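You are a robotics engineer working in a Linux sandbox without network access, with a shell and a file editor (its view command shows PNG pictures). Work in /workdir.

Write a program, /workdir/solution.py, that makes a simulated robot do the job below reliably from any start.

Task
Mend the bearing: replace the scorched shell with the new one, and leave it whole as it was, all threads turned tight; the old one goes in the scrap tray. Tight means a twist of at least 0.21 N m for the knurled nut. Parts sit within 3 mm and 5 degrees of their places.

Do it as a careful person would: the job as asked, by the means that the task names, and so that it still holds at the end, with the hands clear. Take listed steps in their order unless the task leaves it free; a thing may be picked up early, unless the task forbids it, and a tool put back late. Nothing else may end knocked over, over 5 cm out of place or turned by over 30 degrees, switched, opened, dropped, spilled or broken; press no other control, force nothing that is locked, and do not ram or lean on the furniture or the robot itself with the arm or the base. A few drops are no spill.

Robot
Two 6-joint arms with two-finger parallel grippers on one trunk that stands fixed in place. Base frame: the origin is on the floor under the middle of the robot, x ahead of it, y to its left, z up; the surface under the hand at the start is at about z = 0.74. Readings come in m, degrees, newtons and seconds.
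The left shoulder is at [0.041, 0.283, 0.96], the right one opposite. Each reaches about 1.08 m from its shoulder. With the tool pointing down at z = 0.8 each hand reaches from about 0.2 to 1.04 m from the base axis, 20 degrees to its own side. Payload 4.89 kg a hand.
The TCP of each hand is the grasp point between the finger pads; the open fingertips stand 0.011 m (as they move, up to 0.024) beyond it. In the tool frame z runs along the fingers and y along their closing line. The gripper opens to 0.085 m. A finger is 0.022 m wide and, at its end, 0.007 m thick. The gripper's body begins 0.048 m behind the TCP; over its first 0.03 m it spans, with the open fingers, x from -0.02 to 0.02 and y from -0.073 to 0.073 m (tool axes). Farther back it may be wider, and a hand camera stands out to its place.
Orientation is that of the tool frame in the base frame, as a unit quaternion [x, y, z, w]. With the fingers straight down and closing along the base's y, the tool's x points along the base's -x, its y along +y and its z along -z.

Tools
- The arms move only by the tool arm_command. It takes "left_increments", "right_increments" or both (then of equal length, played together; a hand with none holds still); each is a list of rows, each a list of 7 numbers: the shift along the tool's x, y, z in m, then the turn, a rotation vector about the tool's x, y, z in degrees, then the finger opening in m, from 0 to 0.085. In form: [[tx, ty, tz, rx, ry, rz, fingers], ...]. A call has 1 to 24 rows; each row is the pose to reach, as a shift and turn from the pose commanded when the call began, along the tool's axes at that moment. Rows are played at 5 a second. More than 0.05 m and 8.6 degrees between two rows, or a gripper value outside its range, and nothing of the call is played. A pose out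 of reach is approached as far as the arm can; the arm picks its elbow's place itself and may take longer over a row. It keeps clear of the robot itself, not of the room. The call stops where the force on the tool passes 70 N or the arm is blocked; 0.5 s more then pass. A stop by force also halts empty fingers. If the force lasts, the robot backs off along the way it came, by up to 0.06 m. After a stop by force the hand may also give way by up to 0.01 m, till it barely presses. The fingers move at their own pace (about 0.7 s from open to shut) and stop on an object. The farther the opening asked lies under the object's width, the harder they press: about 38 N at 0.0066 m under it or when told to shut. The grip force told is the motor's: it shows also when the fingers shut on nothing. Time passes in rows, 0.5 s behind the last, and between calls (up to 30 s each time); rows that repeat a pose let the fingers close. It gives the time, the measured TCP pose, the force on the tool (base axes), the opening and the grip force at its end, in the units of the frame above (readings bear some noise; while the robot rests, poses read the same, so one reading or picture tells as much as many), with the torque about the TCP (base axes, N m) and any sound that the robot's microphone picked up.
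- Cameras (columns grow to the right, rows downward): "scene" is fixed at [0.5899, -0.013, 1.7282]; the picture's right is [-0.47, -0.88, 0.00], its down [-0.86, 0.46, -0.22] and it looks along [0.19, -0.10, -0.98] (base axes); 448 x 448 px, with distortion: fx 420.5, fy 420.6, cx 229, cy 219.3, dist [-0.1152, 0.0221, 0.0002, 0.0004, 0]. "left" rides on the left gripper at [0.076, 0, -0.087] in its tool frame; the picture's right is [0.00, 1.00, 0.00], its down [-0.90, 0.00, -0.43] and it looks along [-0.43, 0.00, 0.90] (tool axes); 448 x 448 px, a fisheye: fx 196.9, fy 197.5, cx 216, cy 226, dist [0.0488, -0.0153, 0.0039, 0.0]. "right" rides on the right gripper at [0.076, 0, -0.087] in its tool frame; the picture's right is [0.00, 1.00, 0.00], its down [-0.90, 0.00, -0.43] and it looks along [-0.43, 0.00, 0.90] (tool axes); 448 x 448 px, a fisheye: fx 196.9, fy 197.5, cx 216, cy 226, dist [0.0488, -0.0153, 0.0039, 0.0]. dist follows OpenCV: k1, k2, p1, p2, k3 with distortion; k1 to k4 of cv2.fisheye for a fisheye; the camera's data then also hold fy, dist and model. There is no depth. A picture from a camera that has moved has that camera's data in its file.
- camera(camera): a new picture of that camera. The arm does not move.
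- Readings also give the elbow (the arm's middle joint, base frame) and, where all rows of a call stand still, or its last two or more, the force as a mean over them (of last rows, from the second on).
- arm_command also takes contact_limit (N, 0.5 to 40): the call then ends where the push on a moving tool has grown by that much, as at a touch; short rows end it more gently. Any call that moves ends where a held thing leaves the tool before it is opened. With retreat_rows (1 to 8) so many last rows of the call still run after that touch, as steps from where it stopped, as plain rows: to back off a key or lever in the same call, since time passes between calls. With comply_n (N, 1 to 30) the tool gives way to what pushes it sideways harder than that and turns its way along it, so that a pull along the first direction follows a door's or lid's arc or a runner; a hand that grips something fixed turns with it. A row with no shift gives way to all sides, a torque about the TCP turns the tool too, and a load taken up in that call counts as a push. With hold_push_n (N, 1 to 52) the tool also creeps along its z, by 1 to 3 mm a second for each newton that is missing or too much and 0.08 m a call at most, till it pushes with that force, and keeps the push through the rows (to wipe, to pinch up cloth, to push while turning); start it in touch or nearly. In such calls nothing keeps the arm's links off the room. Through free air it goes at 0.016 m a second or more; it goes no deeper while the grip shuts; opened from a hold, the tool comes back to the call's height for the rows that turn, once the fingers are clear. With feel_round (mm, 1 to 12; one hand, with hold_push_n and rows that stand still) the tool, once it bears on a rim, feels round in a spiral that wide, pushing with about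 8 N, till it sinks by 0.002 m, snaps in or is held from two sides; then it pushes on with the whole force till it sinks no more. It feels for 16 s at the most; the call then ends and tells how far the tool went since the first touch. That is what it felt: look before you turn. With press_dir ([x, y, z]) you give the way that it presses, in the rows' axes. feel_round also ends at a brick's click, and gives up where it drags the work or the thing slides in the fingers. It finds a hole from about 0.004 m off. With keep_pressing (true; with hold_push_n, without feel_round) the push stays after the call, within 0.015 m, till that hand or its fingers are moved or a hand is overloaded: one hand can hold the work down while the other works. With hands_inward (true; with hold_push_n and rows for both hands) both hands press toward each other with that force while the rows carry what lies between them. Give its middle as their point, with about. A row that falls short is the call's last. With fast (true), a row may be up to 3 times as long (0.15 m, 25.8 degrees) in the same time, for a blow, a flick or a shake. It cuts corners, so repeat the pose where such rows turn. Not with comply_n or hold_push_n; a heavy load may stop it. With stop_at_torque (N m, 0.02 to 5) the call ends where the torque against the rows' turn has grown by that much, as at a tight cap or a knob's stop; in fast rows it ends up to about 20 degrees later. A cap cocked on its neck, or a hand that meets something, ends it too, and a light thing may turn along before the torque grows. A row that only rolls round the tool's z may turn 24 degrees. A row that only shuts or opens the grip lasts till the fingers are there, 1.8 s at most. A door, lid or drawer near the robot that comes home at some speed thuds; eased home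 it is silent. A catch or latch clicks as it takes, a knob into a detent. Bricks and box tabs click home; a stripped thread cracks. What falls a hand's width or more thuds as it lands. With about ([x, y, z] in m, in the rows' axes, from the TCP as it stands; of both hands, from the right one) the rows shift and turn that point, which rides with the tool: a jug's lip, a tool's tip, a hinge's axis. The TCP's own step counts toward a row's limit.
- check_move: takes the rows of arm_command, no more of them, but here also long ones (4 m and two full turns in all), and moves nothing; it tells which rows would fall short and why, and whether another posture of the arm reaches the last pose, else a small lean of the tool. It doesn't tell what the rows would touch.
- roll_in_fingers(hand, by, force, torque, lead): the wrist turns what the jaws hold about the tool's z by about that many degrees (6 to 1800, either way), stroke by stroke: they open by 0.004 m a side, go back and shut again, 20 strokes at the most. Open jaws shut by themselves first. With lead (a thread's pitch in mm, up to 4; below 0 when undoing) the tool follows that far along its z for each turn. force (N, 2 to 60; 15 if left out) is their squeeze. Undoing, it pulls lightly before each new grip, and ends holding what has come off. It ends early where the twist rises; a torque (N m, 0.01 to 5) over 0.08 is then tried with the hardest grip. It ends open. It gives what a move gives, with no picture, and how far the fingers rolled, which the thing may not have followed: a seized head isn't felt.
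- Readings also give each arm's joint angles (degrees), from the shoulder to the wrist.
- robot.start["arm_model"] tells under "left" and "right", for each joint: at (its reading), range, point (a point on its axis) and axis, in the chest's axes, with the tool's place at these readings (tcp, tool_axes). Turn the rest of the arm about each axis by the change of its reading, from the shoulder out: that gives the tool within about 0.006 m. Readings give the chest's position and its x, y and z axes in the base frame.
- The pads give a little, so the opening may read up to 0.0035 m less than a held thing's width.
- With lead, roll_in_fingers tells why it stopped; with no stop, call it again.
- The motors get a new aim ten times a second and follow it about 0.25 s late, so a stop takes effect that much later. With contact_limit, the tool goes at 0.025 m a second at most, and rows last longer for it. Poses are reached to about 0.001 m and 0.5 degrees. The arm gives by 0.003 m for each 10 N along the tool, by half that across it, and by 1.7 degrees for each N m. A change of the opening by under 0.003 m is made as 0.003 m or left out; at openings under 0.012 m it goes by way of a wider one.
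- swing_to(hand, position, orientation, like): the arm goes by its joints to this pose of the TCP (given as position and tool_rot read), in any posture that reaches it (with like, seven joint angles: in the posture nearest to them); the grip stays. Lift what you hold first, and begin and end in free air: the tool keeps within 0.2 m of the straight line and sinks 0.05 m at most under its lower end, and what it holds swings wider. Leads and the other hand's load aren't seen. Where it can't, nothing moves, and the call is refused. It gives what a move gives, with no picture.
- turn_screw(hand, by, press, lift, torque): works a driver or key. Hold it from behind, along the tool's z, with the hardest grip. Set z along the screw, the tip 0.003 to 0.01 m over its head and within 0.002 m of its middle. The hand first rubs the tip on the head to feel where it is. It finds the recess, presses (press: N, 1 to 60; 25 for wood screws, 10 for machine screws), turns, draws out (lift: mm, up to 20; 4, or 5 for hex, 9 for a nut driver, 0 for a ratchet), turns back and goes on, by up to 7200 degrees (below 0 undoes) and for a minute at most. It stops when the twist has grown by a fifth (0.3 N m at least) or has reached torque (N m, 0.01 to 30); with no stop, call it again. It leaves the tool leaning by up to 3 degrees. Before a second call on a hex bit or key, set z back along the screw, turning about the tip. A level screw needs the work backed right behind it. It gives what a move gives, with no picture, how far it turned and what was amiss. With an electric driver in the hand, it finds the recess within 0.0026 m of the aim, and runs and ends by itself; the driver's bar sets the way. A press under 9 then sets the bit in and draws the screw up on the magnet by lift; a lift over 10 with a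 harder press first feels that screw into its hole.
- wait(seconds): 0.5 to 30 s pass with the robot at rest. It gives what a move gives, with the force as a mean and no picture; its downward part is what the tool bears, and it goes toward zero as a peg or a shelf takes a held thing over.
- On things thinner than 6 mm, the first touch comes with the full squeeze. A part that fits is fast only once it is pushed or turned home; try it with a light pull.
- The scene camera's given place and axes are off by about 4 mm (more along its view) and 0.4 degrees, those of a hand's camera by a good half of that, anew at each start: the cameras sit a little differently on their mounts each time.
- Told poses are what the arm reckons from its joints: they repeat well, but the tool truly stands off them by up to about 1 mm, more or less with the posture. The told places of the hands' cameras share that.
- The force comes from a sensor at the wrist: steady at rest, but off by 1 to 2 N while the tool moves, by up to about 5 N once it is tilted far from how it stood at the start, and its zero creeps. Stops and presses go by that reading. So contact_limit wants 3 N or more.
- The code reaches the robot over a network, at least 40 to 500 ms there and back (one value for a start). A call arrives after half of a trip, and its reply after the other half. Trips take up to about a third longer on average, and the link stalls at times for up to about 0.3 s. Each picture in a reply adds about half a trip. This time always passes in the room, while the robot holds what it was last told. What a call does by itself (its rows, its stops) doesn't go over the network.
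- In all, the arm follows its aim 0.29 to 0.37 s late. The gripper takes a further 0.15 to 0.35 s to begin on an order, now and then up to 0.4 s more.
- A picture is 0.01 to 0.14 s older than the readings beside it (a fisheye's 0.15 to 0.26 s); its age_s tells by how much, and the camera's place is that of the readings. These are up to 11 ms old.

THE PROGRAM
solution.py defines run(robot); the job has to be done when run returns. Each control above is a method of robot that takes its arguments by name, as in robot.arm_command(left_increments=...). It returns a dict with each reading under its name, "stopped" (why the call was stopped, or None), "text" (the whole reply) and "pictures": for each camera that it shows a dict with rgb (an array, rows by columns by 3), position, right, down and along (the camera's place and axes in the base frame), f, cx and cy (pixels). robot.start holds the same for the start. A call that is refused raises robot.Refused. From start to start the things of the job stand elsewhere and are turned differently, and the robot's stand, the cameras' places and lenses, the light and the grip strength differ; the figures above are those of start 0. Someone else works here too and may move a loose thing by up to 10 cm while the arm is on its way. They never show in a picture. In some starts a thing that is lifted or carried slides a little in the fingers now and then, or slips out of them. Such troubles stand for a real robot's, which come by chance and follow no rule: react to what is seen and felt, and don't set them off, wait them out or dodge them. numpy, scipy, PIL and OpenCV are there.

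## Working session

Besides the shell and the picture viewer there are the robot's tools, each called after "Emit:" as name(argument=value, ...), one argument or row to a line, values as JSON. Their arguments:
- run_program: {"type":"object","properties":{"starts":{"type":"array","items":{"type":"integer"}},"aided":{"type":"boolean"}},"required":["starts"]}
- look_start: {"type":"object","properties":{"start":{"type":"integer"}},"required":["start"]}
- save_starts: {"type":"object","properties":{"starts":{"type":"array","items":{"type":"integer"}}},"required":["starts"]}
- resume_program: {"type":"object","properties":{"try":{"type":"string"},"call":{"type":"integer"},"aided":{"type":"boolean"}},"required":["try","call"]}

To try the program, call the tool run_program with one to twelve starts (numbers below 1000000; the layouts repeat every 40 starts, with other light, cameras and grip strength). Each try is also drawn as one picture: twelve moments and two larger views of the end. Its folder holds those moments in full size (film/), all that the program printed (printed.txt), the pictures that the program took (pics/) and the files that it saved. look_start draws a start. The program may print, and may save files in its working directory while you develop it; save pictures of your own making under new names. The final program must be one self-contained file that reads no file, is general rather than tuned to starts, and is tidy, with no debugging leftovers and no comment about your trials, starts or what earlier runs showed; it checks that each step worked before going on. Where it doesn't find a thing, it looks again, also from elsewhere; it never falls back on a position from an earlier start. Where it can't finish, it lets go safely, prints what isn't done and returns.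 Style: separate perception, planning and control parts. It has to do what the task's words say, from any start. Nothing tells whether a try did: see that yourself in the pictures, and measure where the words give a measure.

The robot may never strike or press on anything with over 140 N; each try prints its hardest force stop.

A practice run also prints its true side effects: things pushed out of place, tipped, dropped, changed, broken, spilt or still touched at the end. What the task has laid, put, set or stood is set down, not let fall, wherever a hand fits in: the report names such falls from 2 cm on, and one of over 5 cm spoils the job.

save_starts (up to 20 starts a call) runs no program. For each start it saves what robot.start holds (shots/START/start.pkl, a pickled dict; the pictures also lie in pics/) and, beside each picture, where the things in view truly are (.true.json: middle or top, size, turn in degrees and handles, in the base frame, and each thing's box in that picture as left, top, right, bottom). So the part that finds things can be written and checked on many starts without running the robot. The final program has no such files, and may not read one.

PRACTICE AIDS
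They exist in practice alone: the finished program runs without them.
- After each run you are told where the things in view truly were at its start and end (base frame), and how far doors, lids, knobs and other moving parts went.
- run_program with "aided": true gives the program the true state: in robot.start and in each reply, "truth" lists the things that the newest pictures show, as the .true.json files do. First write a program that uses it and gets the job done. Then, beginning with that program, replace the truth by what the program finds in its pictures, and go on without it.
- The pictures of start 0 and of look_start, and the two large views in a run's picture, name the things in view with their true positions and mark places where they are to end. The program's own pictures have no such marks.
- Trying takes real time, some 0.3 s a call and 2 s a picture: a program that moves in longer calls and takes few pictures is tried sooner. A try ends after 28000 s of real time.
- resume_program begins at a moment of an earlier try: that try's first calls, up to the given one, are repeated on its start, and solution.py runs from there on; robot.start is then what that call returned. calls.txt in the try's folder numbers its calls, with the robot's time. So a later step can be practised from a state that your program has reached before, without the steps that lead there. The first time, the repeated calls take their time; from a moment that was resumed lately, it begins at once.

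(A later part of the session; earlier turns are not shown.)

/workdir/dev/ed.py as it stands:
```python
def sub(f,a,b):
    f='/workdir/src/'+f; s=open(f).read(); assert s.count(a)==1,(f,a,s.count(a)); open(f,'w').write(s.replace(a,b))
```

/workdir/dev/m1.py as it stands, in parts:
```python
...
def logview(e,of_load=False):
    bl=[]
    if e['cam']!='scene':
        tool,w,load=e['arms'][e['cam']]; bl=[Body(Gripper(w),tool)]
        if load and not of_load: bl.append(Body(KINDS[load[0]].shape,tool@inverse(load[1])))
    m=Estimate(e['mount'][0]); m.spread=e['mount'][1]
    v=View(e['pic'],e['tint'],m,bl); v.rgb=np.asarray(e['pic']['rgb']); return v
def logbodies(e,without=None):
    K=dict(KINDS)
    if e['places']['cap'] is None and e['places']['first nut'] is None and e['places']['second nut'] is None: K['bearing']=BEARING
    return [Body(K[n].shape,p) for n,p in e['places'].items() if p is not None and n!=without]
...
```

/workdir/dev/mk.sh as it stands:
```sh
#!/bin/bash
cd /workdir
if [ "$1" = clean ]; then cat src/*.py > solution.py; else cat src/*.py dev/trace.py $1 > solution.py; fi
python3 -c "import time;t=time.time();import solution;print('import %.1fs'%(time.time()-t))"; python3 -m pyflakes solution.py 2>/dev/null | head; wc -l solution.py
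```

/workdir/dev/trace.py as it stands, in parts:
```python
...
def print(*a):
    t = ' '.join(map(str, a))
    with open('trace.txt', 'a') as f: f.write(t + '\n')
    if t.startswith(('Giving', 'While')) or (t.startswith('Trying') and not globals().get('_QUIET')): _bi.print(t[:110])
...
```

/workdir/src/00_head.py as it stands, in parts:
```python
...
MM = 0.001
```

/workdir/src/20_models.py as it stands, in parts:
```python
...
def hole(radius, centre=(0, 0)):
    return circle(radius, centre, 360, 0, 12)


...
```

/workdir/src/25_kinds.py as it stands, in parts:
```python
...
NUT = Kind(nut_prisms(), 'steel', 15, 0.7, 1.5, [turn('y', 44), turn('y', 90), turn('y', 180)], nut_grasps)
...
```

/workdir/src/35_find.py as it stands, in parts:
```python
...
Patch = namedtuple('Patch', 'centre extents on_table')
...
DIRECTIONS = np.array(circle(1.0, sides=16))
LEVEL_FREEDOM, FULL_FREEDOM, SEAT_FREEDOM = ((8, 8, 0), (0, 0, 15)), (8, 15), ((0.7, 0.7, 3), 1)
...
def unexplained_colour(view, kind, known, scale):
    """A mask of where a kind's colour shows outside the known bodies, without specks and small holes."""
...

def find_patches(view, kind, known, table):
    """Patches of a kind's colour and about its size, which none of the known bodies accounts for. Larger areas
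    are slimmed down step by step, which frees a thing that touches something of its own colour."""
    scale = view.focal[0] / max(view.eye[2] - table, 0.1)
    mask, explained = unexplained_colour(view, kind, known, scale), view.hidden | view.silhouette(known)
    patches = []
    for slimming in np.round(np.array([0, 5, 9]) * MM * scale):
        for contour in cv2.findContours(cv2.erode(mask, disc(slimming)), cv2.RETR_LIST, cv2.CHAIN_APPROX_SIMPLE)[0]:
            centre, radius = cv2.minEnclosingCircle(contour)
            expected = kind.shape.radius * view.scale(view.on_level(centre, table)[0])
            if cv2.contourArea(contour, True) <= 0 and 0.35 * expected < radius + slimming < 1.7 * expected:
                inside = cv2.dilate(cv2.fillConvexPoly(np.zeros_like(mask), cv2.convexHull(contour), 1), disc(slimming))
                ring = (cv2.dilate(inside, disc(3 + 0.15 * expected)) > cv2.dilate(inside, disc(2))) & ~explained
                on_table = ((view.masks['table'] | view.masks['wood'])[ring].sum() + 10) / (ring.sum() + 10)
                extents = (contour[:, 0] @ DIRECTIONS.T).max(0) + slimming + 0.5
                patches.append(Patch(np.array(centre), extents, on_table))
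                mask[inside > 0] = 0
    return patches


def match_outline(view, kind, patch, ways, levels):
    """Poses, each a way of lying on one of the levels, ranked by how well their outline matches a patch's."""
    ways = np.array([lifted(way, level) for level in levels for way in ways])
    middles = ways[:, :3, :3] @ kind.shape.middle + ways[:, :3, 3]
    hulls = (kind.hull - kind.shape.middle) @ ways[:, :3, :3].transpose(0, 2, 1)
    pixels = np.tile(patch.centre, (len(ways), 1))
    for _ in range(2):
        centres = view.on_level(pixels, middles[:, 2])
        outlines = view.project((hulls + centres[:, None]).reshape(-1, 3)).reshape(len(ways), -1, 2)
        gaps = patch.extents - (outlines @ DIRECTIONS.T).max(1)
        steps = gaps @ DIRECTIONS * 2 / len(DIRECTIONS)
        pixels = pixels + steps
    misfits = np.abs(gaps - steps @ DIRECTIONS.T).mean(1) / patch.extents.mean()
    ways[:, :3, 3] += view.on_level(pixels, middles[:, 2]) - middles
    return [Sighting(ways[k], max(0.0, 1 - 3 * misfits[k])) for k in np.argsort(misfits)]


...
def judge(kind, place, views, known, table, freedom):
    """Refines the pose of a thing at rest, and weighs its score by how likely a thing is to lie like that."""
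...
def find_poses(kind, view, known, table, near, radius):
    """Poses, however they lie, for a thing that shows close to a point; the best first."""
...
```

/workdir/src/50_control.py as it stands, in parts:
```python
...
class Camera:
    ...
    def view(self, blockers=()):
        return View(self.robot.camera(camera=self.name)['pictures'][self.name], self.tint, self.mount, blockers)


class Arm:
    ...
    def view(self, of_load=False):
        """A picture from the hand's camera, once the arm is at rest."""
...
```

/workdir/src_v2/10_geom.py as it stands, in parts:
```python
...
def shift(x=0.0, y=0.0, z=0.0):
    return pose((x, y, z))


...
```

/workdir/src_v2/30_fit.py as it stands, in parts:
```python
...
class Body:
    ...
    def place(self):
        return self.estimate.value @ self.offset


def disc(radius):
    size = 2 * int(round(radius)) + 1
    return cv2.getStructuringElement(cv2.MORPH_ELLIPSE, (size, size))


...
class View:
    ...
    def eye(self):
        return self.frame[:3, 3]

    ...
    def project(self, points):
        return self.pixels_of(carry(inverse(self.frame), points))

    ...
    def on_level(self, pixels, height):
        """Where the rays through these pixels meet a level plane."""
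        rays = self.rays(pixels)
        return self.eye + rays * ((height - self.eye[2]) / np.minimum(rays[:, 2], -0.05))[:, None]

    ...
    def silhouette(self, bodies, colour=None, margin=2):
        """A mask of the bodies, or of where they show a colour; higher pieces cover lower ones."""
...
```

```bash
cd /workdir; cat > /tmp/d.py <<'EOF'
exec(open('dev/m1.py').read().split("if __name__")[0])
L=pickle.load(open('runs/012_start11/log.pkl','rb'))
for k in (6,7,8):
    e=L[k]; v=logview(e); known=logbodies(e,'first nut'); c=np.array([0.935,-0.061,0.748])
    print(k,v.project(c[None]),[(np.round(p.centre),round(p.on_table,2)) for p in find_patches(v,NUT,known,e['table'])])
    print([( round(s.score,2),np.round(s.place[:3,3],3)) for s in find_poses(NUT,v,known,e['table'],e['places']['first nut'][:3,3],0.15)[:3]])
e=L[6]; v=logview(e); known=logbodies(e,'first nut')
m=unexplained_colour(v,NUT,known,v.focal[0]/(v.eye[2]-0.74))
cv2.imwrite('view/a.png',cv2.resize(np.hstack([v.rgb[40:200,60:220,::-1],np.dstack([m*255]*3).astype(np.uint8)[40:200,60:220]]),None,fx=3,fy=3,interpolation=0))
EOF
python3 /tmp/d.py
```

```text
6 [[136.87488992 115.54862273]] [(array([225., 146.]), np.float64(1.0)), (array([123.,  63.]), np.float64(0.1)), (array([319., 232.]), np.float64(0.39)), (array([51., 88.]), np.float64(0.18)), (array([79., 61.]), np.float64(0.09)), (array([312., 253.]), np.float64(0.09)), (array([318., 251.]), np.float64(0.07)), (array([333., 218.]), np.float64(0.32))]
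[(np.float64(0.24), array([ 0.802, -0.083,  0.767])), (np.float64(0.24), array([ 0.803, -0.074,  0.768])), (np.float64(0.18), array([ 0.809, -0.071,  0.766]))]
7 [[149.4287071  118.58903577]] [(array([201., 220.]), np.float64(1.0)), (array([172., 198.]), np.float64(1.0)), (array([  5., 180.]), np.float64(0.18)), (array([ 16., 152.]), np.float64(0.1)), (array([223., 144.]), np.float64(1.0)), (array([ 90., 109.]), np.float64(0.19)), (array([106.,  89.]), np.float64(0.15)), (array([138.,  75.]), np.float64(0.11)), (array([145.,  32.]), np.float64(0.07)), (array([270., 270.]), np.float64(0.71)), (array([322., 218.]), np.float64(0.09)), (array([150.,  83.]), np.float64(0.33))]
[(np.float64(0.35), array([0.61 , 0.059, 0.779])), (np.float64(0.33), array([0.596, 0.072, 0.746])), (np.float64(0.31), array([0.597, 0.087, 0.754]))]
8 [[141.14647953  25.41849033]] [(array([208., 320.]), np.float64(0.83)), (array([135.,  28.]), np.float64(0.64)), (array([144.,  24.]), np.float64(0.52)), (array([318., 249.]), np.float64(0.38))]
[(np.float64(0.55), array([ 0.915, -0.052,  0.762])), (np.float64(0.53), array([ 0.942, -0.062,  0.764])), (np.float64(0.52), array([ 0.918, -0.054,  0.757]))]
```

View /workdir/view/a.png

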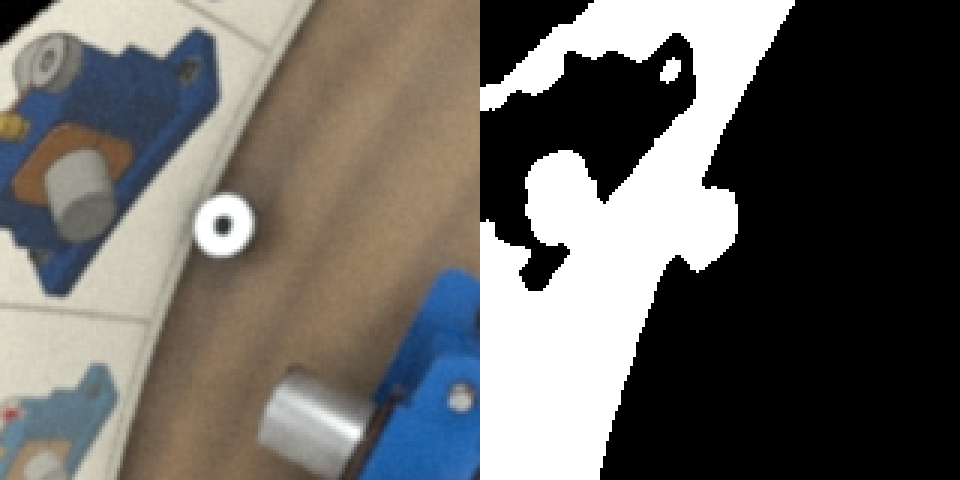

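```bash
cd /workdir; cat > /tmp/e8.py <<'EOF'
exec(open('/workdir/dev/ed.py').read())
s=open('/workdir/src/35_find.py').read()
i=s.index('def find_patches'); j=s.index('def match_outline')
s=s[:i]+'''def cores(view, kind, mask, scale):
    """Yields masks of the cores of things, each with the margin (pixels) that it lacks. Slimming frees a thing
    that touches something of its own colour; a nut also shows by its dark hole."""
    for slimming in np.round(np.array([0, 5, 9]) * MM * scale):
        yield cv2.erode(mask, disc(slimming)), slimming
    if kind is NUT:
        yield mask & view.masks['scorched'], np.round(10 * MM * scale)


def find_patches(view, kind, known, table):
    """Patches of a kind's colour and about its size, which none of the known bodies accounts for."""
    scale = view.focal[0] / max(view.eye[2] - table, 0.1)
    mask, explained = unexplained_colour(view, kind, known, scale), view.hidden | view.silhouette(known)
    patches = []
    for core, margin in cores(view, kind, mask, scale):
        for contour in cv2.findContours(core, cv2.RETR_LIST, cv2.CHAIN_APPROX_SIMPLE)[0]:
            centre, radius = cv2.minEnclosingCircle(contour)
            expected = kind.shape.radius * view.scale(view.on_level(centre, table)[0])
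            if cv2.contourArea(contour, True) <= 0 and 0.35 * expected < radius + margin < 1.7 * expected:
                inside = cv2.dilate(cv2.fillConvexPoly(np.zeros_like(mask), cv2.convexHull(contour), 1), disc(margin))
                ring = (cv2.dilate(inside, disc(3 + 0.15 * expected)) > cv2.dilate(inside, disc(2))) & ~explained
                on_table = ((view.masks['table'] | view.masks['wood'])[ring].sum() + 10) / (ring.sum() + 10)
                patches.append(Patch(np.array(centre), (contour[:, 0] @ DIRECTIONS.T).max(0) + margin + 0.5, on_table))
                mask[inside > 0] = 0
    return patches


'''+s[j:]
open('/workdir/src/35_find.py','w').write(s)
EOF
python3 /tmp/e8.py; python3 /tmp/d.py | grep -v "^[678]"; python3 dev/r1.py 012_start11 "first nut" 6 | head -5; dev/mk.sh
```

```text
[(np.float64(0.38), array([ 0.926, -0.061,  0.757])), (np.float64(0.37), array([ 0.925, -0.061,  0.74 ])), (np.float64(0.34), array([ 0.915, -0.052,  0.754]))]
[(np.float64(0.35), array([0.61 , 0.059, 0.779])), (np.float64(0.33), array([0.596, 0.072, 0.746])), (np.float64(0.31), array([0.597, 0.087, 0.754]))]
[(np.float64(0.55), array([ 0.915, -0.052,  0.762])), (np.float64(0.53), array([ 0.942, -0.062,  0.764])), (np.float64(0.52), array([ 0.918, -0.054,  0.757]))]
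6 6.3s [([0.81, 0.032, 0.824], -90.0, 0), ([0.935, -0.061, 0.748], -26.0, 0)]
   0.38 [925.9 -60.9 748.3] h-177 l180 ((8, 8, 0), (0, 0, 15))
   0.37 [924.7 -61.2 748.3] h-2 l0 ((8, 8, 0), (0, 0, 15))
   0.34 [919.5 -59.  753.5] h-51 l90 ((8, 8, 0), (0, 0, 15))
   0.34 [925.5 -61.8 753.5] h97 l90 ((8, 8, 0), (0, 0, 15))
import 4.3s
2052 solution.py
```

```bash
cd /workdir; python3 /tmp/d.py | grep "^[67]" | sed 's/array//g; s/np.float64//g' | cut -c1-700; cat > /tmp/d2.py <<'EOF'
exec(open('dev/m1.py').read().split("if __name__")[0])
L=pickle.load(open('runs/012_start11/log.pkl','rb'))
e=L[6]; v=logview(e); known=logbodies(e,'first nut')
s=judge(NUT,shift(0.935,-0.061,e['table']),[v],known,e['table'],LEVEL_FREEDOM); print(s.score,s.place[:3,3])
print(v.masks['scorched'][110:121,129:141].astype(int)); print(v.masks['steel'][110:121,129:141].astype(int))
EOF
python3 /tmp/d2.py
```

```text
6 [[136.87488992 115.54862273]] [(([225., 146.]), (1.0)), (([123.,  63.]), (0.1)), (([319., 232.]), (0.39)), (([51., 88.]), (0.18)), (([79., 61.]), (0.09)), (([312., 253.]), (0.09)), (([318., 251.]), (0.07)), (([333., 218.]), (0.32)), (([124., 124.]), (0.3)), (([144., 120.]), (0.62)), (([134., 102.]), (0.3))]
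7 [[149.4287071  118.58903577]] [(([201., 220.]), (1.0)), (([172., 198.]), (1.0)), (([  5., 180.]), (0.18)), (([ 16., 152.]), (0.1)), (([223., 144.]), (1.0)), (([ 90., 109.]), (0.19)), (([106.,  89.]), (0.15)), (([138.,  75.]), (0.11)), (([145.,  32.]), (0.07)), (([270., 270.]), (0.71)), (([322., 218.]), (0.09)), (([150.,  83.]), (0.33)), (([279., 264.]), (0.34)), (([ 49., 215.]), (0.08)), (([139., 126.]), (0.33)), (([ 97., 111.]), (0.16)), (([121., 100.]), (0.15)), (([122.,  97.]), (0.16))]
0.7689448656112403 [ 0.93571532 -0.06126871  0.73976796]
[[0 0 0 0 0 0 0 0 0 0 0 0]
 [0 0 0 0 0 0 0 0 0 0 0 0]
 [0 0 0 0 0 0 0 0 0 0 0 0]
 [0 0 0 0 0 0 0 0 0 0 0 0]
 [0 0 0 0 0 0 0 0 0 0 0 0]
 [0 0 0 0 0 0 0 0 0 0 0 0]
 [0 0 0 0 0 0 0 0 0 0 0 0]
 [0 0 0 0 0 0 0 0 0 0 0 0]
 [0 0 0 0 0 0 0 0 0 0 0 0]
 [0 0 0 0 0 0 0 0 0 0 0 0]
 [0 0 0 0 0 0 0 0 0 0 0 0]]
[[1 1 1 1 1 1 1 1 1 1 1 1]
 [1 1 1 1 1 1 1 1 1 1 1 1]
 [1 1 1 1 1 1 1 1 1 1 1 1]
 [1 1 1 1 1 1 1 1 1 1 1 1]
 [1 1 1 1 1 0 1 1 1 1 1 1]
 [1 1 1 1 0 0 1 1 1 1 1 1]
 [1 1 1 1 1 0 1 1 1 1 1 1]
 [1 1 1 1 1 1 1 1 1 1 1 1]
 [1 1 1 1 1 1 1 1 1 1 1 1]
 [1 1 1 1 1 1 1 1 1 1 1 1]
 [1 1 1 1 1 1 1 1 1 1 1 1]]
```

```bash
cd /workdir; cat > /tmp/e9.py <<'EOF'
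exec(open('/workdir/dev/ed.py').read())
sub('35_find.py','''        yield mask & view.masks['scorched'], np.round(10 * MM * scale)
''','''        grey = view.image.mean(2)
        holes = grey < 0.55 * cv2.morphologyEx(grey, cv2.MORPH_CLOSE, disc(6 * MM * scale))
        yield cv2.erode(mask, disc(6 * MM * scale)) & holes, np.round(11 * MM * scale)
''')
EOF
python3 /tmp/e9.py; python3 /tmp/d.py | grep -v "^[678]"; python3 dev/r1.py 012_start11 "first nut" 6 | head -3; dev/mk.sh
```

```text
[(np.float64(0.77), array([ 0.936, -0.061,  0.74 ])), (np.float64(0.76), array([ 0.947, -0.059,  0.746])), (np.float64(0.75), array([ 0.947, -0.061,  0.746]))]
[(np.float64(0.76), array([ 0.936, -0.061,  0.74 ])), (np.float64(0.76), array([ 0.947, -0.061,  0.746])), (np.float64(0.56), array([ 0.931, -0.062,  0.754]))]
[(np.float64(0.55), array([ 0.915, -0.052,  0.762])), (np.float64(0.53), array([ 0.942, -0.062,  0.764])), (np.float64(0.52), array([ 0.918, -0.054,  0.757]))]
6 2.0s [([0.81, 0.032, 0.824], -90.0, 0), ([0.935, -0.061, 0.748], -26.0, 0)]
   0.77 [935.7 -61.3 748.3] h-3 l0 ((8, 8, 0), (0, 0, 15))
   0.76 [940.8 -60.3 751.9] h-170 l44 ((8, 8, 0), (0, 0, 15))
import 3.2s
2054 solution.py
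```

Emit:
run_program(
  starts=[60,62,63,66,67,69,71,72,73,74,75,76],
)

```text
start 60: the program ran to its end; ended at 663 s after 328 calls; force stops 0; side effects: none; picture: runs/013_start60/film.png
truly, at the start (base frame, m): new shell middle [0.788, -0.295, 0.754], turned -62.0 degrees; bearing cap middle [0.81, -0.01, 0.808], turned -90.0 degrees; knurled nut middle [0.81, 0.032, 0.824], turned -90.0 degrees; knurled nut middle [0.81, -0.052, 0.824], turned -90.0 degrees; scorched shell middle [0.81, -0.01, 0.8], turned -90.0 degrees; scrap tray top [0.78, 0.175, 0.744], turned -90.0 degrees; parts board middle [0.752, -0.206, 0.747], turned -105.0 degrees; scrap tray middle [0.78, 0.175, 0.756], turned -90.0 degrees
truly, at the end (base frame, m): new shell middle [0.811, -0.01, 0.8], turned 90.0 degrees; bearing cap middle [0.81, -0.01, 0.808], turned -90.0 degrees; knurled nut middle [0.81, 0.032, 0.824], turned -21.0 degrees; knurled nut middle [0.81, -0.052, 0.824], turned 8.0 degrees; scorched shell middle [0.781, 0.175, 0.758], turned -90.0 degrees; scrap tray top [0.78, 0.175, 0.744], turned -90.0 degrees; parts board middle [0.752, -0.206, 0.747], turned -105.0 degrees

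start 62: the program ran to its end; ended at 791 s after 399 calls; force stops 0; side effects: none; picture: runs/013_start62/film.png
truly, at the start (base frame, m): new shell middle [0.745, -0.071, 0.754], turned 127.0 degrees; bearing cap middle [0.81, -0.01, 0.808], turned -90.0 degrees; knurled nut middle [0.81, 0.032, 0.824], turned -90.0 degrees; knurled nut middle [0.81, -0.052, 0.824], turned -90.0 degrees; scorched shell middle [0.81, -0.01, 0.8], turned -90.0 degrees; scrap tray top [0.78, 0.175, 0.744], turned -90.0 degrees; scrap tray middle [0.78, 0.175, 0.756], turned -90.0 degrees; parts board middle [0.77, -0.175, 0.747], turned -90.0 degrees
truly, at the end (base frame, m): new shell middle [0.81, -0.01, 0.8], turned 91.0 degrees; bearing cap middle [0.81, -0.01, 0.808], turned -90.0 degrees; knurled nut middle [0.81, 0.032, 0.824], turned 131.0 degrees; knurled nut middle [0.81, -0.052, 0.824], turned 4.0 degrees; scorched shell middle [0.779, 0.175, 0.758], turned -60.0 degrees; scrap tray top [0.78, 0.175, 0.744], turned -90.0 degrees

start 63: the program ran to its end; ended at 689 s after 323 calls; force stops 0; side effects: none; picture: runs/013_start63/film.png
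truly, at the start (base frame, m): new shell middle [0.71, -0.004, 0.754], turned 88.0 degrees; bearing cap middle [0.81, -0.01, 0.808], turned -90.0 degrees; knurled nut middle [0.81, 0.032, 0.824], turned -90.0 degrees; knurled nut middle [0.81, -0.052, 0.824], turned -90.0 degrees; scorched shell middle [0.81, -0.01, 0.8], turned -90.0 degrees; scrap tray top [0.78, 0.175, 0.744], turned -90.0 degrees; parts board middle [0.77, -0.175, 0.747], turned -90.0 degrees; scrap tray middle [0.78, 0.175, 0.756], turned -90.0 degrees
truly, at the end (base frame, m): new shell middle [0.81, -0.01, 0.8], turned -90.0 degrees; bearing cap middle [0.81, -0.01, 0.808], turned -90.0 degrees; knurled nut middle [0.81, 0.032, 0.824], turned 11.0 degrees; knurled nut middle [0.81, -0.052, 0.824], turned 40.0 degrees; scorched shell middle [0.782, 0.176, 0.758], turned -90.0 degrees; scrap tray top [0.78, 0.175, 0.744], turned -90.0 degrees

start 66: the program ran to its end; ended at 823 s after 416 calls; force stops 0; side effects: none; picture: runs/013_start66/film.png
truly, at the start (base frame, m): new shell middle [0.754, -0.252, 0.761], turned 107.0 degrees; bearing cap middle [0.81, -0.01, 0.808], turned -90.0 degrees; knurled nut middle [0.81, 0.032, 0.824], turned -90.0 degrees; knurled nut middle [0.81, -0.052, 0.824], turned -90.0 degrees; scorched shell middle [0.81, -0.01, 0.8], turned -90.0 degrees; scrap tray top [0.78, 0.175, 0.744], turned -90.0 degrees; parts board middle [0.754, -0.172, 0.747], turned -103.0 degrees; scrap tray middle [0.78, 0.175, 0.756], turned -90.0 degrees
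truly, at the end (base frame, m): new shell middle [0.81, -0.01, 0.8], turned -90.0 degrees; bearing cap middle [0.809, -0.01, 0.808], turned -90.0 degrees; knurled nut middle [0.81, 0.032, 0.824], turned -117.0 degrees; knurled nut middle [0.81, -0.052, 0.824], turned -55.0 degrees; scorched shell middle [0.781, 0.174, 0.758], turned -90.0 degrees; scrap tray top [0.78, 0.175, 0.744], turned -90.0 degrees
Trying again: the cap slipped out of the fingers.

start 67: the program ran to its end; ended at 1068 s after 580 calls; force stops 0; side effects: none; picture: runs/013_start67/film.png
truly, at the start (base frame, m): new shell middle [0.725, 0.006, 0.754], turned -117.0 degrees; bearing cap middle [0.81, 0.09, 0.808], turned -90.0 degrees; knurled nut middle [0.81, 0.132, 0.824], turned -90.0 degrees; knurled nut middle [0.81, 0.048, 0.824], turned -90.0 degrees; scorched shell middle [0.81, 0.09, 0.8], turned -90.0 degrees; scrap tray top [0.78, 0.275, 0.744], turned -90.0 degrees; scrap tray middle [0.78, 0.275, 0.756], turned -90.0 degrees; parts board middle [0.77, -0.075, 0.747], turned -90.0 degrees
truly, at the end (base frame, m): new shell middle [0.81, 0.09, 0.8], turned -90.0 degrees; bearing cap middle [0.811, 0.09, 0.808], turned -90.0 degrees; knurled nut middle [0.81, 0.132, 0.824], turned -4.0 degrees; knurled nut middle [0.81, 0.048, 0.824], turned 20.0 degrees; scorched shell middle [0.78, 0.276, 0.758], turned -90.0 degrees; scrap tray top [0.78, 0.275, 0.744], turned -90.0 degrees; scrap tray middle [0.78, 0.275, 0.756], turned -90.0 degrees
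Trying again: the cap did not go onto its seat.
Trying again: the cap did not go onto its seat.
Trying again: the cap did not go onto its seat.

start 69: the program ran to its end; ended at 1126 s after 545 calls; force stops 0; side effects: none; picture: runs/013_start69/film.png
truly, at the start (base frame, m): new shell middle [0.665, -0.155, 0.754], turned -16.0 degrees; bearing cap middle [0.81, 0.04, 0.808], turned -90.0 degrees; knurled nut middle [0.81, 0.082, 0.824], turned -90.0 degrees; knurled nut middle [0.81, -0.002, 0.824], turned -90.0 degrees; scorched shell middle [0.81, 0.04, 0.8], turned -90.0 degrees; scrap tray top [0.78, 0.225, 0.744], turned -90.0 degrees; scrap tray middle [0.78, 0.225, 0.756], turned -90.0 degrees; parts board middle [0.702, -0.07, 0.747], turned -75.0 degrees
truly, at the end (base frame, m): new shell middle [0.811, 0.04, 0.8], turned 90.0 degrees; bearing cap middle [0.811, 0.039, 0.808], turned -90.0 degrees; knurled nut middle [0.81, 0.082, 0.824], turned -126.0 degrees; knurled nut middle [0.81, -0.002, 0.824], turned 5.0 degrees; scorched shell middle [0.78, 0.226, 0.758], turned -90.0 degrees; scrap tray top [0.78, 0.225, 0.744], turned -90.0 degrees; scrap tray middle [0.78, 0.225, 0.756], turned -90.0 degrees
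Trying again: the second nut slipped out of the fingers.
Trying again: the nut did not get tight.

start 71: the program ran to its end; ended at 798 s after 350 calls; force stops 0; side effects: none; picture: runs/013_start71/film.png
truly, at the start (base frame, m): new shell middle [0.737, -0.091, 0.762], turned 95.0 degrees; bearing cap middle [0.81, -0.01, 0.808], turned -90.0 degrees; knurled nut middle [0.81, 0.032, 0.824], turned -90.0 degrees; knurled nut middle [0.81, -0.052, 0.824], turned -90.0 degrees; scorched shell middle [0.81, -0.01, 0.8], turned -90.0 degrees; scrap tray top [0.78, 0.175, 0.744], turned -90.0 degrees; scrap tray middle [0.78, 0.175, 0.756], turned -90.0 degrees; parts board middle [0.722, -0.135, 0.747], turned -108.0 degrees
truly, at the end (base frame, m): new shell middle [0.811, -0.01, 0.8], turned 90.0 degrees; bearing cap middle [0.81, -0.01, 0.808], turned -90.0 degrees; knurled nut middle [0.81, 0.032, 0.824], turned -146.0 degrees; knurled nut middle [0.81, -0.052, 0.824], turned -35.0 degrees; scorched shell middle [0.78, 0.175, 0.758], turned -90.0 degrees; scrap tray top [0.78, 0.175, 0.744], turned -90.0 degrees
Trying again: the fingers did not shut on the second nut.

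start 72: the program ran to its end; ended at 713 s after 333 calls; force stops 0; side effects: none; picture: runs/013_start72/film.png
truly, at the start (base frame, m): new shell middle [0.715, 0.037, 0.754], turned -123.0 degrees; bearing cap middle [0.81, -0.01, 0.808], turned -90.0 degrees; knurled nut middle [0.81, 0.032, 0.824], turned -90.0 degrees; knurled nut middle [0.81, -0.052, 0.824], turned -90.0 degrees; scorched shell middle [0.81, -0.01, 0.8], turned -90.0 degrees; scrap tray top [0.78, 0.175, 0.744], turned -90.0 degrees; scrap tray middle [0.78, 0.175, 0.756], turned -90.0 degrees; parts board middle [0.77, -0.175, 0.747], turned -90.0 degrees
truly, at the end (base frame, m): new shell middle [0.81, -0.01, 0.8], turned 90.0 degrees; bearing cap middle [0.81, -0.011, 0.808], turned -90.0 degrees; knurled nut middle [0.81, 0.032, 0.824], turned -76.0 degrees; knurled nut middle [0.81, -0.052, 0.824], turned 24.0 degrees; scorched shell middle [0.781, 0.175, 0.758], turned -60.0 degrees; scrap tray top [0.78, 0.175, 0.744], turned -90.0 degrees

start 73: the program ran to its end; ended at 859 s after 451 calls; force stops 0; side effects: none; picture: runs/013_start73/film.png
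truly, at the start (base frame, m): new shell middle [0.766, -0.254, 0.754], turned 179.0 degrees; bearing cap middle [0.81, -0.01, 0.808], turned -90.0 degrees; knurled nut middle [0.81, 0.032, 0.824], turned -90.0 degrees; knurled nut middle [0.81, -0.052, 0.824], turned -90.0 degrees; scorched shell middle [0.81, -0.01, 0.8], turned -90.0 degrees; scrap tray top [0.78, 0.175, 0.744], turned -90.0 degrees; scrap tray middle [0.78, 0.175, 0.756], turned -90.0 degrees; parts board middle [0.77, -0.175, 0.747], turned -90.0 degrees
truly, at the end (base frame, m): new shell middle [0.81, -0.01, 0.8], turned 90.0 degrees; bearing cap middle [0.81, -0.011, 0.808], turned -90.0 degrees; knurled nut middle [0.81, 0.032, 0.824], turned -7.0 degrees; knurled nut middle [0.81, -0.052, 0.824], turned -32.0 degrees; scorched shell middle [0.78, 0.175, 0.758], turned -90.0 degrees; scrap tray top [0.78, 0.175, 0.744], turned -90.0 degrees
Trying again: the fingers did not shut on the new shell.

start 74: the program ran to its end; ended at 725 s after 337 calls; force stops 0; side effects: none; picture: runs/013_start74/film.png
truly, at the start (base frame, m): new shell middle [0.689, -0.223, 0.754], turned -95.0 degrees; bearing cap middle [0.81, -0.01, 0.808], turned -90.0 degrees; knurled nut middle [0.81, 0.032, 0.824], turned -90.0 degrees; knurled nut middle [0.81, -0.052, 0.824], turned -90.0 degrees; scorched shell middle [0.81, -0.01, 0.8], turned -90.0 degrees; scrap tray top [0.78, 0.175, 0.744], turned -90.0 degrees; parts board middle [0.77, -0.175, 0.747], turned -90.0 degrees; scrap tray middle [0.78, 0.175, 0.756], turned -90.0 degrees
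truly, at the end (base frame, m): new shell middle [0.81, -0.01, 0.8], turned -90.0 degrees; bearing cap middle [0.81, -0.009, 0.808], turned -90.0 degrees; knurled nut middle [0.81, 0.032, 0.824], turned -76.0 degrees; knurled nut middle [0.81, -0.052, 0.824], turned 25.0 degrees; scorched shell middle [0.78, 0.175, 0.758], turned -90.0 degrees; scrap tray top [0.78, 0.175, 0.744], turned -90.0 degrees
Trying again: the second nut slipped out of the fingers.

start 75: the program ran to its end; ended at 642 s after 325 calls; force stops 0; side effects: none; picture: runs/013_start75/film.png
truly, at the start (base frame, m): new shell middle [0.86, -0.122, 0.754], turned -8.0 degrees; bearing cap middle [0.81, -0.01, 0.808], turned -90.0 degrees; knurled nut middle [0.81, 0.032, 0.824], turned -90.0 degrees; knurled nut middle [0.81, -0.052, 0.824], turned -90.0 degrees; scorched shell middle [0.81, -0.01, 0.8], turned -90.0 degrees; scrap tray top [0.78, 0.175, 0.744], turned -90.0 degrees; scrap tray middle [0.78, 0.175, 0.756], turned -90.0 degrees; parts board middle [0.77, -0.175, 0.747], turned -90.0 degrees
truly, at the end (base frame, m): new shell middle [0.811, -0.01, 0.8], turned 90.0 degrees; bearing cap middle [0.81, -0.01, 0.808], turned -90.0 degrees; knurled nut middle [0.81, 0.032, 0.824], turned -41.0 degrees; knurled nut middle [0.81, -0.052, 0.824], turned 21.0 degrees; scorched shell middle [0.781, 0.175, 0.758], turned -90.0 degrees; scrap tray top [0.78, 0.175, 0.744], turned -90.0 degrees

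start 76: the program ran to its end; ended at 706 s after 335 calls; force stops 0; side effects: none; picture: runs/013_start76/film.png
truly, at the start (base frame, m): new shell middle [0.864, -0.056, 0.754], turned 177.0 degrees; bearing cap middle [0.81, 0.04, 0.808], turned -90.0 degrees; knurled nut middle [0.81, 0.082, 0.824], turned -90.0 degrees; knurled nut middle [0.81, -0.002, 0.824], turned -90.0 degrees; scorched shell middle [0.81, 0.04, 0.8], turned -90.0 degrees; scrap tray top [0.78, 0.225, 0.744], turned -90.0 degrees; scrap tray middle [0.78, 0.225, 0.756], turned -90.0 degrees; parts board middle [0.77, -0.125, 0.747], turned -90.0 degrees
truly, at the end (base frame, m): new shell middle [0.81, 0.04, 0.8], turned -90.0 degrees; bearing cap middle [0.81, 0.04, 0.808], turned -90.0 degrees; knurled nut middle [0.81, 0.082, 0.824], turned 10.0 degrees; knurled nut middle [0.81, -0.002, 0.824], turned 17.0 degrees; scorched shell middle [0.782, 0.224, 0.758], turned -90.0 degrees; scrap tray top [0.78, 0.225, 0.744], turned -90.0 degrees; scrap tray middle [0.78, 0.225, 0.756], turned -90.0 degrees
```

```bash
cd /workdir; for d in runs/013_*; do echo $d $(grep -h "tighten\|run down" $d/trace.txt | awk '{print $(NF-1)=="turns"? $3"t" : $2}' | tr '\n' ' ') $(grep -c "^Done" $d/trace.txt); done; echo; grep -n "Done: seat the new" -A95 runs/013_start69/trace.txt | cut -c1-190
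```

```text
runs/013_start60 0.36 6.13t 0.37 6.15t 0.43 11
runs/013_start62 0.37 6.14t 0.09 0.11 0.11 0.07 0.11 0.35 6.16t 0.40 11
runs/013_start63 0.43 6.12t 0.35 6.16t 0.41 11
runs/013_start66 0.36 6.23t 0.10 0.03 0.02 0.06 0.05 0.10 0.38 6.28t 0.42 11
runs/013_start67 0.05 0.35 6.17t 0.08 0.45 6.16t 0.45 11
runs/013_start69 0.37 6.15t 0.05 0.08 0.07 0.04 0.03 0.07 0.10 0.14 0.36 6.21t 0.38 11
runs/013_start71 0.43 6.25t 0.12 0.41 6.20t 0.39 11
runs/013_start72 0.37 6.10t 0.38 6.22t 0.45 11
runs/013_start73 0.09 0.07 0.07 0.11 0.04 0.05 0.06 0.38 6.36t 0.46 6.03t 0.40 11
runs/013_start74 0.39 6.08t 0.36 6.20t 0.36 11
runs/013_start75 0.35 6.10t 0.38 6.21t 0.43 11
runs/013_start76 0.09 0.38 6.08t 0.36 6.08t 0.45 11

183:Done: seat the new shell.
184-    #158 331.5 l n4 [674.8 110.7 870.3] h90.2 l0.3 j6 106 F[0.0, -0.1, 0.7] Mz-0.01 w85.3 g0   
185-  view 14 (#160) left
186-  sighting cap 0.95L mid [674.5, 70.9, 762.8] h90 l0  next [] (1.9s)
187-  transfer left cap cost 0.8 w13 take [674.5 70.9 795.9] h-0.2 l0.0 put [809.8 40.9 786.3] h89.8 l0.0 (0.1s)
188-    #161 337.9 l n12 [674.0 70.8 840.8] h-0.3 l0.3 j6 18 F[-0.2, 0.5, 1.1] Mz0.01 w25.6 g0   
189-    #162 340.5 l n9 [674.6 70.7 795.8] h-0.2 l0.3 j6 18 F[0.1, 0.3, 1.2] Mz0.02 w25.6 g0 {'contact': 5.0}  
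190-    #163 341.8 l n1 [674.3 70.5 795.6] h-0.2 l0.2 j6 18 F[0.1, -0.3, 1.4] Mz0.00 w13.0 g30   
191-    #164 343.8 l n6 [674.1 71.5 852.8] h-0.2 l0.1 j6 18 F[0.3, 0.1, -4.6] Mz-0.01 w13.0 g30   
192-    #165 344.9 l n2 [674.3 71.4 891.5] h-0.2 l0.1 j6 18 F[-0.2, 0.2, -4.5] Mz0.00 w13.0 g31   
193-    #166 347.1 l n7 [809.9 41.0 895.1] h-0.2 l0.2 j6 17 F[-0.2, 0.2, -4.1] Mz0.01 w13.0 g30   
194-    #167 348.0 l n1 [810.1 41.0 892.4] h-0.2 l0.1 j6 17 F[0.0, 0.2, -4.2] Mz0.01 w13.0 g30   
195-  view 15 (#169) left
196-  held 0.76 change in tool axes [-0.4  0.6 -0.5 -0.3 -0.4 -0.1]
197-  housing moved [-0.16 -0.18  0.09 -0.   -0.    0.15] load [810.8  41.7 859.5]  (0.2s)
198-    #170 350.3 l n1 [810.4 40.2 892.5] h-0.2 l0.6 j6 17 F[-0.1, 0.1, -4.4] Mz0.02 w13.0 g30   
199-    #171 353.8 l n14 [810.0 39.8 864.3] h-0.2 l0.6 j6 17 F[0.1, 0.2, -3.9] Mz0.02 w13.0 g30 {'contact': 9.0}  
200-    #172 357.4 l n14 [810.2 39.4 841.6] h-0.2 l0.5 j6 17 F[-1.9, 0.6, 3.7] Mz0.02 w13.0 g30 {'contact': 9.0}  
201-    #173 359.5 l n1 [810.2 39.4 841.7] h-0.2 l0.5 j6 17 F[-0.6, 0.5, 0.9] Mz0.01 w26.3 g0   
202-    #174 361.1 l n4 [809.6 40.3 882.5] h-0.2 l0.5 j6 17 F[-0.3, 0.3, 0.1] Mz0.00 w26.3 g0   
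203-    #175 362.9 l n2 [849.5 40.9 870.0] h-0.2 l0.1 j6 17 F[0.2, 0.6, 1.1] Mz0.00 w85.3 g0   
204-  view 16 (#177) left
205-  sighting cap 0.72S mid [810.1, 40.4, 809.0] h90 l0  next [] (4.0s)
206-Done: put the cap on.
207-    #178 370.6 l n8 [919.7 165.8 870.6] h60.1 l0.4 j6 68 F[0.0, 0.5, 0.8] Mz0.01 w85.3 g0   
208-  view 17 (#180) left
209-  sighting first nut 0.89L mid [900.1, 131.9, 748.8] h127 l0  next ['0.51'] (2.6s)
210-  transfer left first nut cost 0.8 w28 take [900.1 131.9 767.2] h52.0 l0.0 put [809.6 -1.1 823.8] h119.8 l0.0 (1.9s)
211-    #181 377.6 l n2 [900.5 131.8 816.4] h52.3 l0.3 j6 63 F[0.2, 0.3, 1.3] Mz0.01 w85.3 g0   
212-    #182 379.3 l n1 [899.9 132.0 812.1] h52.1 l0.1 j6 62 F[0.0, 0.1, 1.1] Mz0.00 w41.0 g0   
213-    #183 381.8 l n9 [900.8 132.2 767.1] h52.1 l0.1 j6 62 F[0.0, 0.2, 1.2] Mz0.01 w41.0 g0 {'contact': 5.0}  
214-    #184 383.4 l n1 [900.8 132.2 767.2] h52.1 l0.1 j6 62 F[-0.3, 0.1, 1.2] Mz0.01 w27.4 g34   
215-    #185 385.3 l n6 [900.5 132.4 817.1] h52.1 l0.1 j6 62 F[-0.1, 0.1, 0.1] Mz-0.01 w27.4 g34   
216-    #186 386.9 l n1 [900.6 132.4 816.9] h52.1 l0.1 j6 62 F[0.2, 0.1, -0.1] Mz-0.01 w27.4 g14   
217-    #187 388.3 l n3 [899.8 132.0 867.6] h52.1 l0.1 j6 62 F[0.5, 0.2, -0.1] Mz-0.01 w27.4 g14   
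218-    #188 390.8 l n9 [809.2 -1.2 868.1] h44.7 l0.1 j6 65 F[0.3, 0.1, 0.4] Mz0.00 w27.4 g14   
219-    #189 391.8 l n1 [809.4 -1.1 863.1] h44.7 l0.1 j6 65 F[0.2, 0.0, 0.8] Mz0.01 w27.4 g14   
220-  view 18 (#191) left
221-  held 0.66 change in tool axes [ 0.8  0.9  0.1  0.  -0.1 -0. ]
222-  housing moved [-0.19  0.1   0.52 -0.    0.   -0.06] load [808.3  -1.  844.8]  (1.6s)
223-    #192 395.5 l n1 [810.6 -1.9 863.2] h44.7 l0.1 j6 65 F[0.3, 0.2, 0.5] Mz0.01 w27.4 g14   
224-    #193 397.8 l n9 [810.6 -1.3 850.9] h44.7 l0.2 j6 65 F[0.4, 0.2, 1.3] Mz0.01 w27.4 g14 {'contact': 5.0} stopped in row 9 (left hand): CONTACT; the commanded p 
225-    #194 399.1 l n5 [810.6 -1.3 851.2] h44.7 l0.1 j6 65 F[0.1, 0.1, 0.4] Mz0.00 w27.4 g14 {'contact': 4.0} stopped in row 4 (left hand): CONTACT; the commanded p 
226-    #195 400.0 l n1 [810.6 -1.4 850.9] h44.7 l0.1 j6 65 F[-0.2, 0.5, 0.6] Mz0.00 w27.4 g14   
227-    #196 401.3 l n1 [810.6 -1.4 850.9] h44.7 l0.1 j6 65 F[0.1, 0.3, 0.7] Mz0.00 w36.7 g0   
228-    #197 402.3 l n1 [809.7 -1.5 850.9] h44.7 l0.1 j6 65 F[0.2, 0.3, 0.8] Mz0.00 w36.7 g0   
229-    #198 403.3 l n1 [809.9 -1.4 850.7] h44.7 l0.1 j6 65 F[0.1, 0.3, 0.9] Mz0.00 w36.7 g0   
230-    #199 405.0 l n5 [810.0 -1.5 850.9] h144.5 l0.1 j6 165 F[0.3, 0.2, 1.0] Mz0.01 w36.7 g0   
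231-    #200 406.3 l n1 [810.0 -1.5 850.8] h144.5 l0.1 j6 165 F[0.3, 0.2, 0.8] Mz0.01 w27.7 g15   
232-    #201 409.9 l n14 [810.7 -1.9 849.9] h174.6 l0.2 j6 -165 F[5.0, -2.9, 1.0] Mz0.03 w27.4 g12 {'stop_at': 0.1}  
233-    #202 411.7 l n1 [810.7 -2.0 849.9] h174.4 l0.2 j6 -165 F[0.0, 0.1, 1.1] Mz0.00 w36.7 g0   
234-    #203 415.2 l n14 [809.7 -1.1 848.9] h145.0 l0.0 j6 165 F[0.0, 0.2, 1.1] Mz0.00 w36.7 g0   
235-    #204 416.5 l n1 [809.6 -1.7 850.0] h145.0 l0.0 j6 165 F[-0.6, -0.6, 1.7] Mz0.00 w27.4 g13   
236-    #205 420.5 l n14 [809.6 -1.7 848.8] h174.6 l0.0 j6 -165 F[2.6, -3.2, 1.6] Mz0.02 w26.6 g13 {'stop_at': 0.1}  
237-    #206 422.2 l n1 [809.6 -1.8 848.7] h174.4 l0.0 j6 -165 F[0.0, 0.1, 0.6] Mz0.00 w35.6 g0   
238-    #207 425.8 l n14 [809.4 -1.0 848.2] h144.8 l0.1 j6 165 F[0.2, 0.3, 0.9] Mz0.00 w35.6 g0   
239-    #208 427.1 l n1 [809.3 -1.3 848.2] h144.8 l0.1 j6 165 F[-0.1, -0.7, 1.2] Mz0.00 w26.6 g13   
240-    #209 431.2 l n14 [809.3 -1.7 846.9] h174.5 l0.3 j6 -165 F[-3.1, -0.5, 1.2] Mz-0.02 w26.6 g13 {'stop_at': 0.1}  
241-    #210 432.3 l n1 [810.2 -1.6 847.0] h174.5 l0.3 j6 -165 F[-0.2, 0.1, 1.1] Mz0.00 w35.6 g0   
242-    #211 435.9 l n14 [809.8 -0.9 847.3] h144.9 l0.2 j6 165 F[0.3, 0.0, 0.7] Mz0.00 w35.6 g0   
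243-    #212 437.2 l n1 [809.6 -1.2 847.3] h144.9 l0.2 j6 165 F[-0.6, -1.0, 1.0] Mz-0.01 w26.6 g13   
244-    #213 441.1 l n14 [809.5 -1.9 846.2] h174.3 l0.1 j6 -165 F[-1.3, -2.4, 1.2] Mz0.02 w26.6 g13 {'stop_at': 0.1}  
245-    #214 442.5 l n1 [809.6 -1.3 846.0] h174.7 l0.1 j6 -165 F[0.2, 0.3, 1.0] Mz0.00 w36.7 g0   
246-    #215 446.0 l n14 [809.4 -1.4 845.9] h144.4 l0.3 j6 165 F[0.0, 0.2, 1.1] Mz0.01 w36.7 g0   
247-    #216 447.3 l n1 [809.4 -1.4 845.9] h144.4 l0.3 j6 165 F[0.0, 0.7, 1.2] Mz0.01 w26.6 g13   
248-    #217 450.9 l n14 [809.4 -1.8 845.1] h174.6 l0.1 j6 -165 F[-1.1, -2.9, 0.7] Mz0.03 w26.6 g13 {'stop_at': 0.1}  
249-    #218 452.2 l n1 [809.5 -1.4 845.0] h175.0 l0.1 j6 -165 F[0.1, -0.1, 1.0] Mz0.00 w35.6 g0   
250-    #219 455.7 l n14 [809.9 -1.4 844.9] h144.6 l0.3 j6 165 F[0.3, 0.0, 1.0] Mz0.00 w35.6 g0   
251-    #220 456.8 l n1 [809.8 -1.5 844.8] h144.6 l0.4 j6 165 F[0.0, -0.4, 1.0] Mz0.00 w26.6 g12   
252-    #221 460.4 l n14 [809.7 -1.7 843.5] h174.6 l0.2 j6 -165 F[2.3, -3.1, 1.4] Mz0.03 w26.6 g12 {'stop_at': 0.1}  
253-    #222 462.1 l n1 [809.7 -1.7 843.4] h174.4 l0.2 j6 -165 F[0.2, 0.1, 1.3] Mz0.01 w36.7 g0   
254-    #223 465.6 l n14 [809.3 -1.1 843.8] h145.1 l0.2 j6 166 F[0.2, 0.1, 1.0] Mz-0.01 w36.7 g0   
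255-    #224 466.9 l n1 [809.3 -1.2 843.8] h144.7 l0.2 j6 165 F[0.3, -0.2, 1.2] Mz0.00 w26.6 g13   
256-    #225 470.3 l n14 [810.0 -2.4 843.1] h-87.9 l0.1 j6 -68 F[0.6, -0.7, 0.8] Mz-0.09 w27.4 g14 {'stop_at': 0.1} stopped in row 11 (left hand): the torque grew by the amount asked; the co
257-    #226 471.6 l n1 [810.0 -2.4 843.2] h-87.2 l0.1 j6 -67 F[0.1, 0.2, 0.7] Mz0.01 w36.7 g0   
258-    #228 474.0 l n1 [810.1 -2.4 843.2] h-87.2 l0.1 j6 -67 F[0.2, 0.1, 1.0] Mz0.01 w26.6 g43   
259-    #229 475.3 l n3 [810.0 -2.4 843.2] h-89.5 l0.2 j6 -69 F[0.1, 0.1, 1.1] Mz0.17 w26.6 g43   
260-    #230 476.6 l n3 [810.0 -2.4 843.2] h-91.9 l0.1 j6 -72 F[-0.6, 0.6, 1.5] Mz0.24 w26.6 g43   
261-    #231 477.9 l n3 [810.0 -2.4 843.2] h-94.6 l0.1 j6 -74 F[0.2, 0.7, 1.2] Mz0.27 w26.6 g43   
262-    #232 479.3 l n3 [810.0 -2.4 843.2] h-96.9 l0.1 j6 -76 F[0.1, 0.2, 0.9] Mz0.36 w27.4 g43   
263-    #233 480.6 l n3 [810.0 -2.4 843.1] h-99.2 l0.2 j6 -79 F[0.5, 0.0, 0.6] Mz0.36 w27.4 g43   
264-    #234 482.0 l n3 [810.0 -2.3 843.1] h-101.8 l0.2 j6 -81 F[0.8, 0.0, 0.8] Mz0.38 w27.4 g43   
265-    #235 483.3 l n1 [809.9 -2.3 843.1] h-102.3 l0.2 j6 -82 F[0.3, 0.3, 0.9] Mz0.00 w36.4 g0   
266-  tighten 0.37 (0.0s)
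267-  run down 6.15 turns (0.1s)
268-    #236 484.7 l n3 [810.1 -2.2 888.4] h-102.3 l0.2 j6 -82 F[0.2, 0.3, 0.9] Mz-0.02 w36.4 g0   
269-Done: screw the first nut on tight.
270-    #237 486.8 l n3 [735.7 22.0 870.6] h-89.7 l0.2 j6 -69 F[0.2, 0.0, 1.0] Mz0.01 w85.3 g0   
271-  view 19 (#239) left
272-  sighting second nut 0.77L mid [735.5, 61.8, 748.8] h-173 l180  next ['0.73'] (2.9s)
273-    #240 494.1 l n12 [735.1 63.9 869.8] h4.0 l0.2 j6 22 F[0.0, -0.2, 0.9] Mz-0.01 w85.3 g0   
274-    #241 497.1 l n11 [735.1 101.3 869.9] h90.2 l0.1 j6 105 F[-0.2, -0.2, 1.0] Mz0.00 w85.3 g0   
275-  view 20 (#243) left
276-  joint fit 0.71
277-  joint fit 0.62
278-  joint fit 0.62
```

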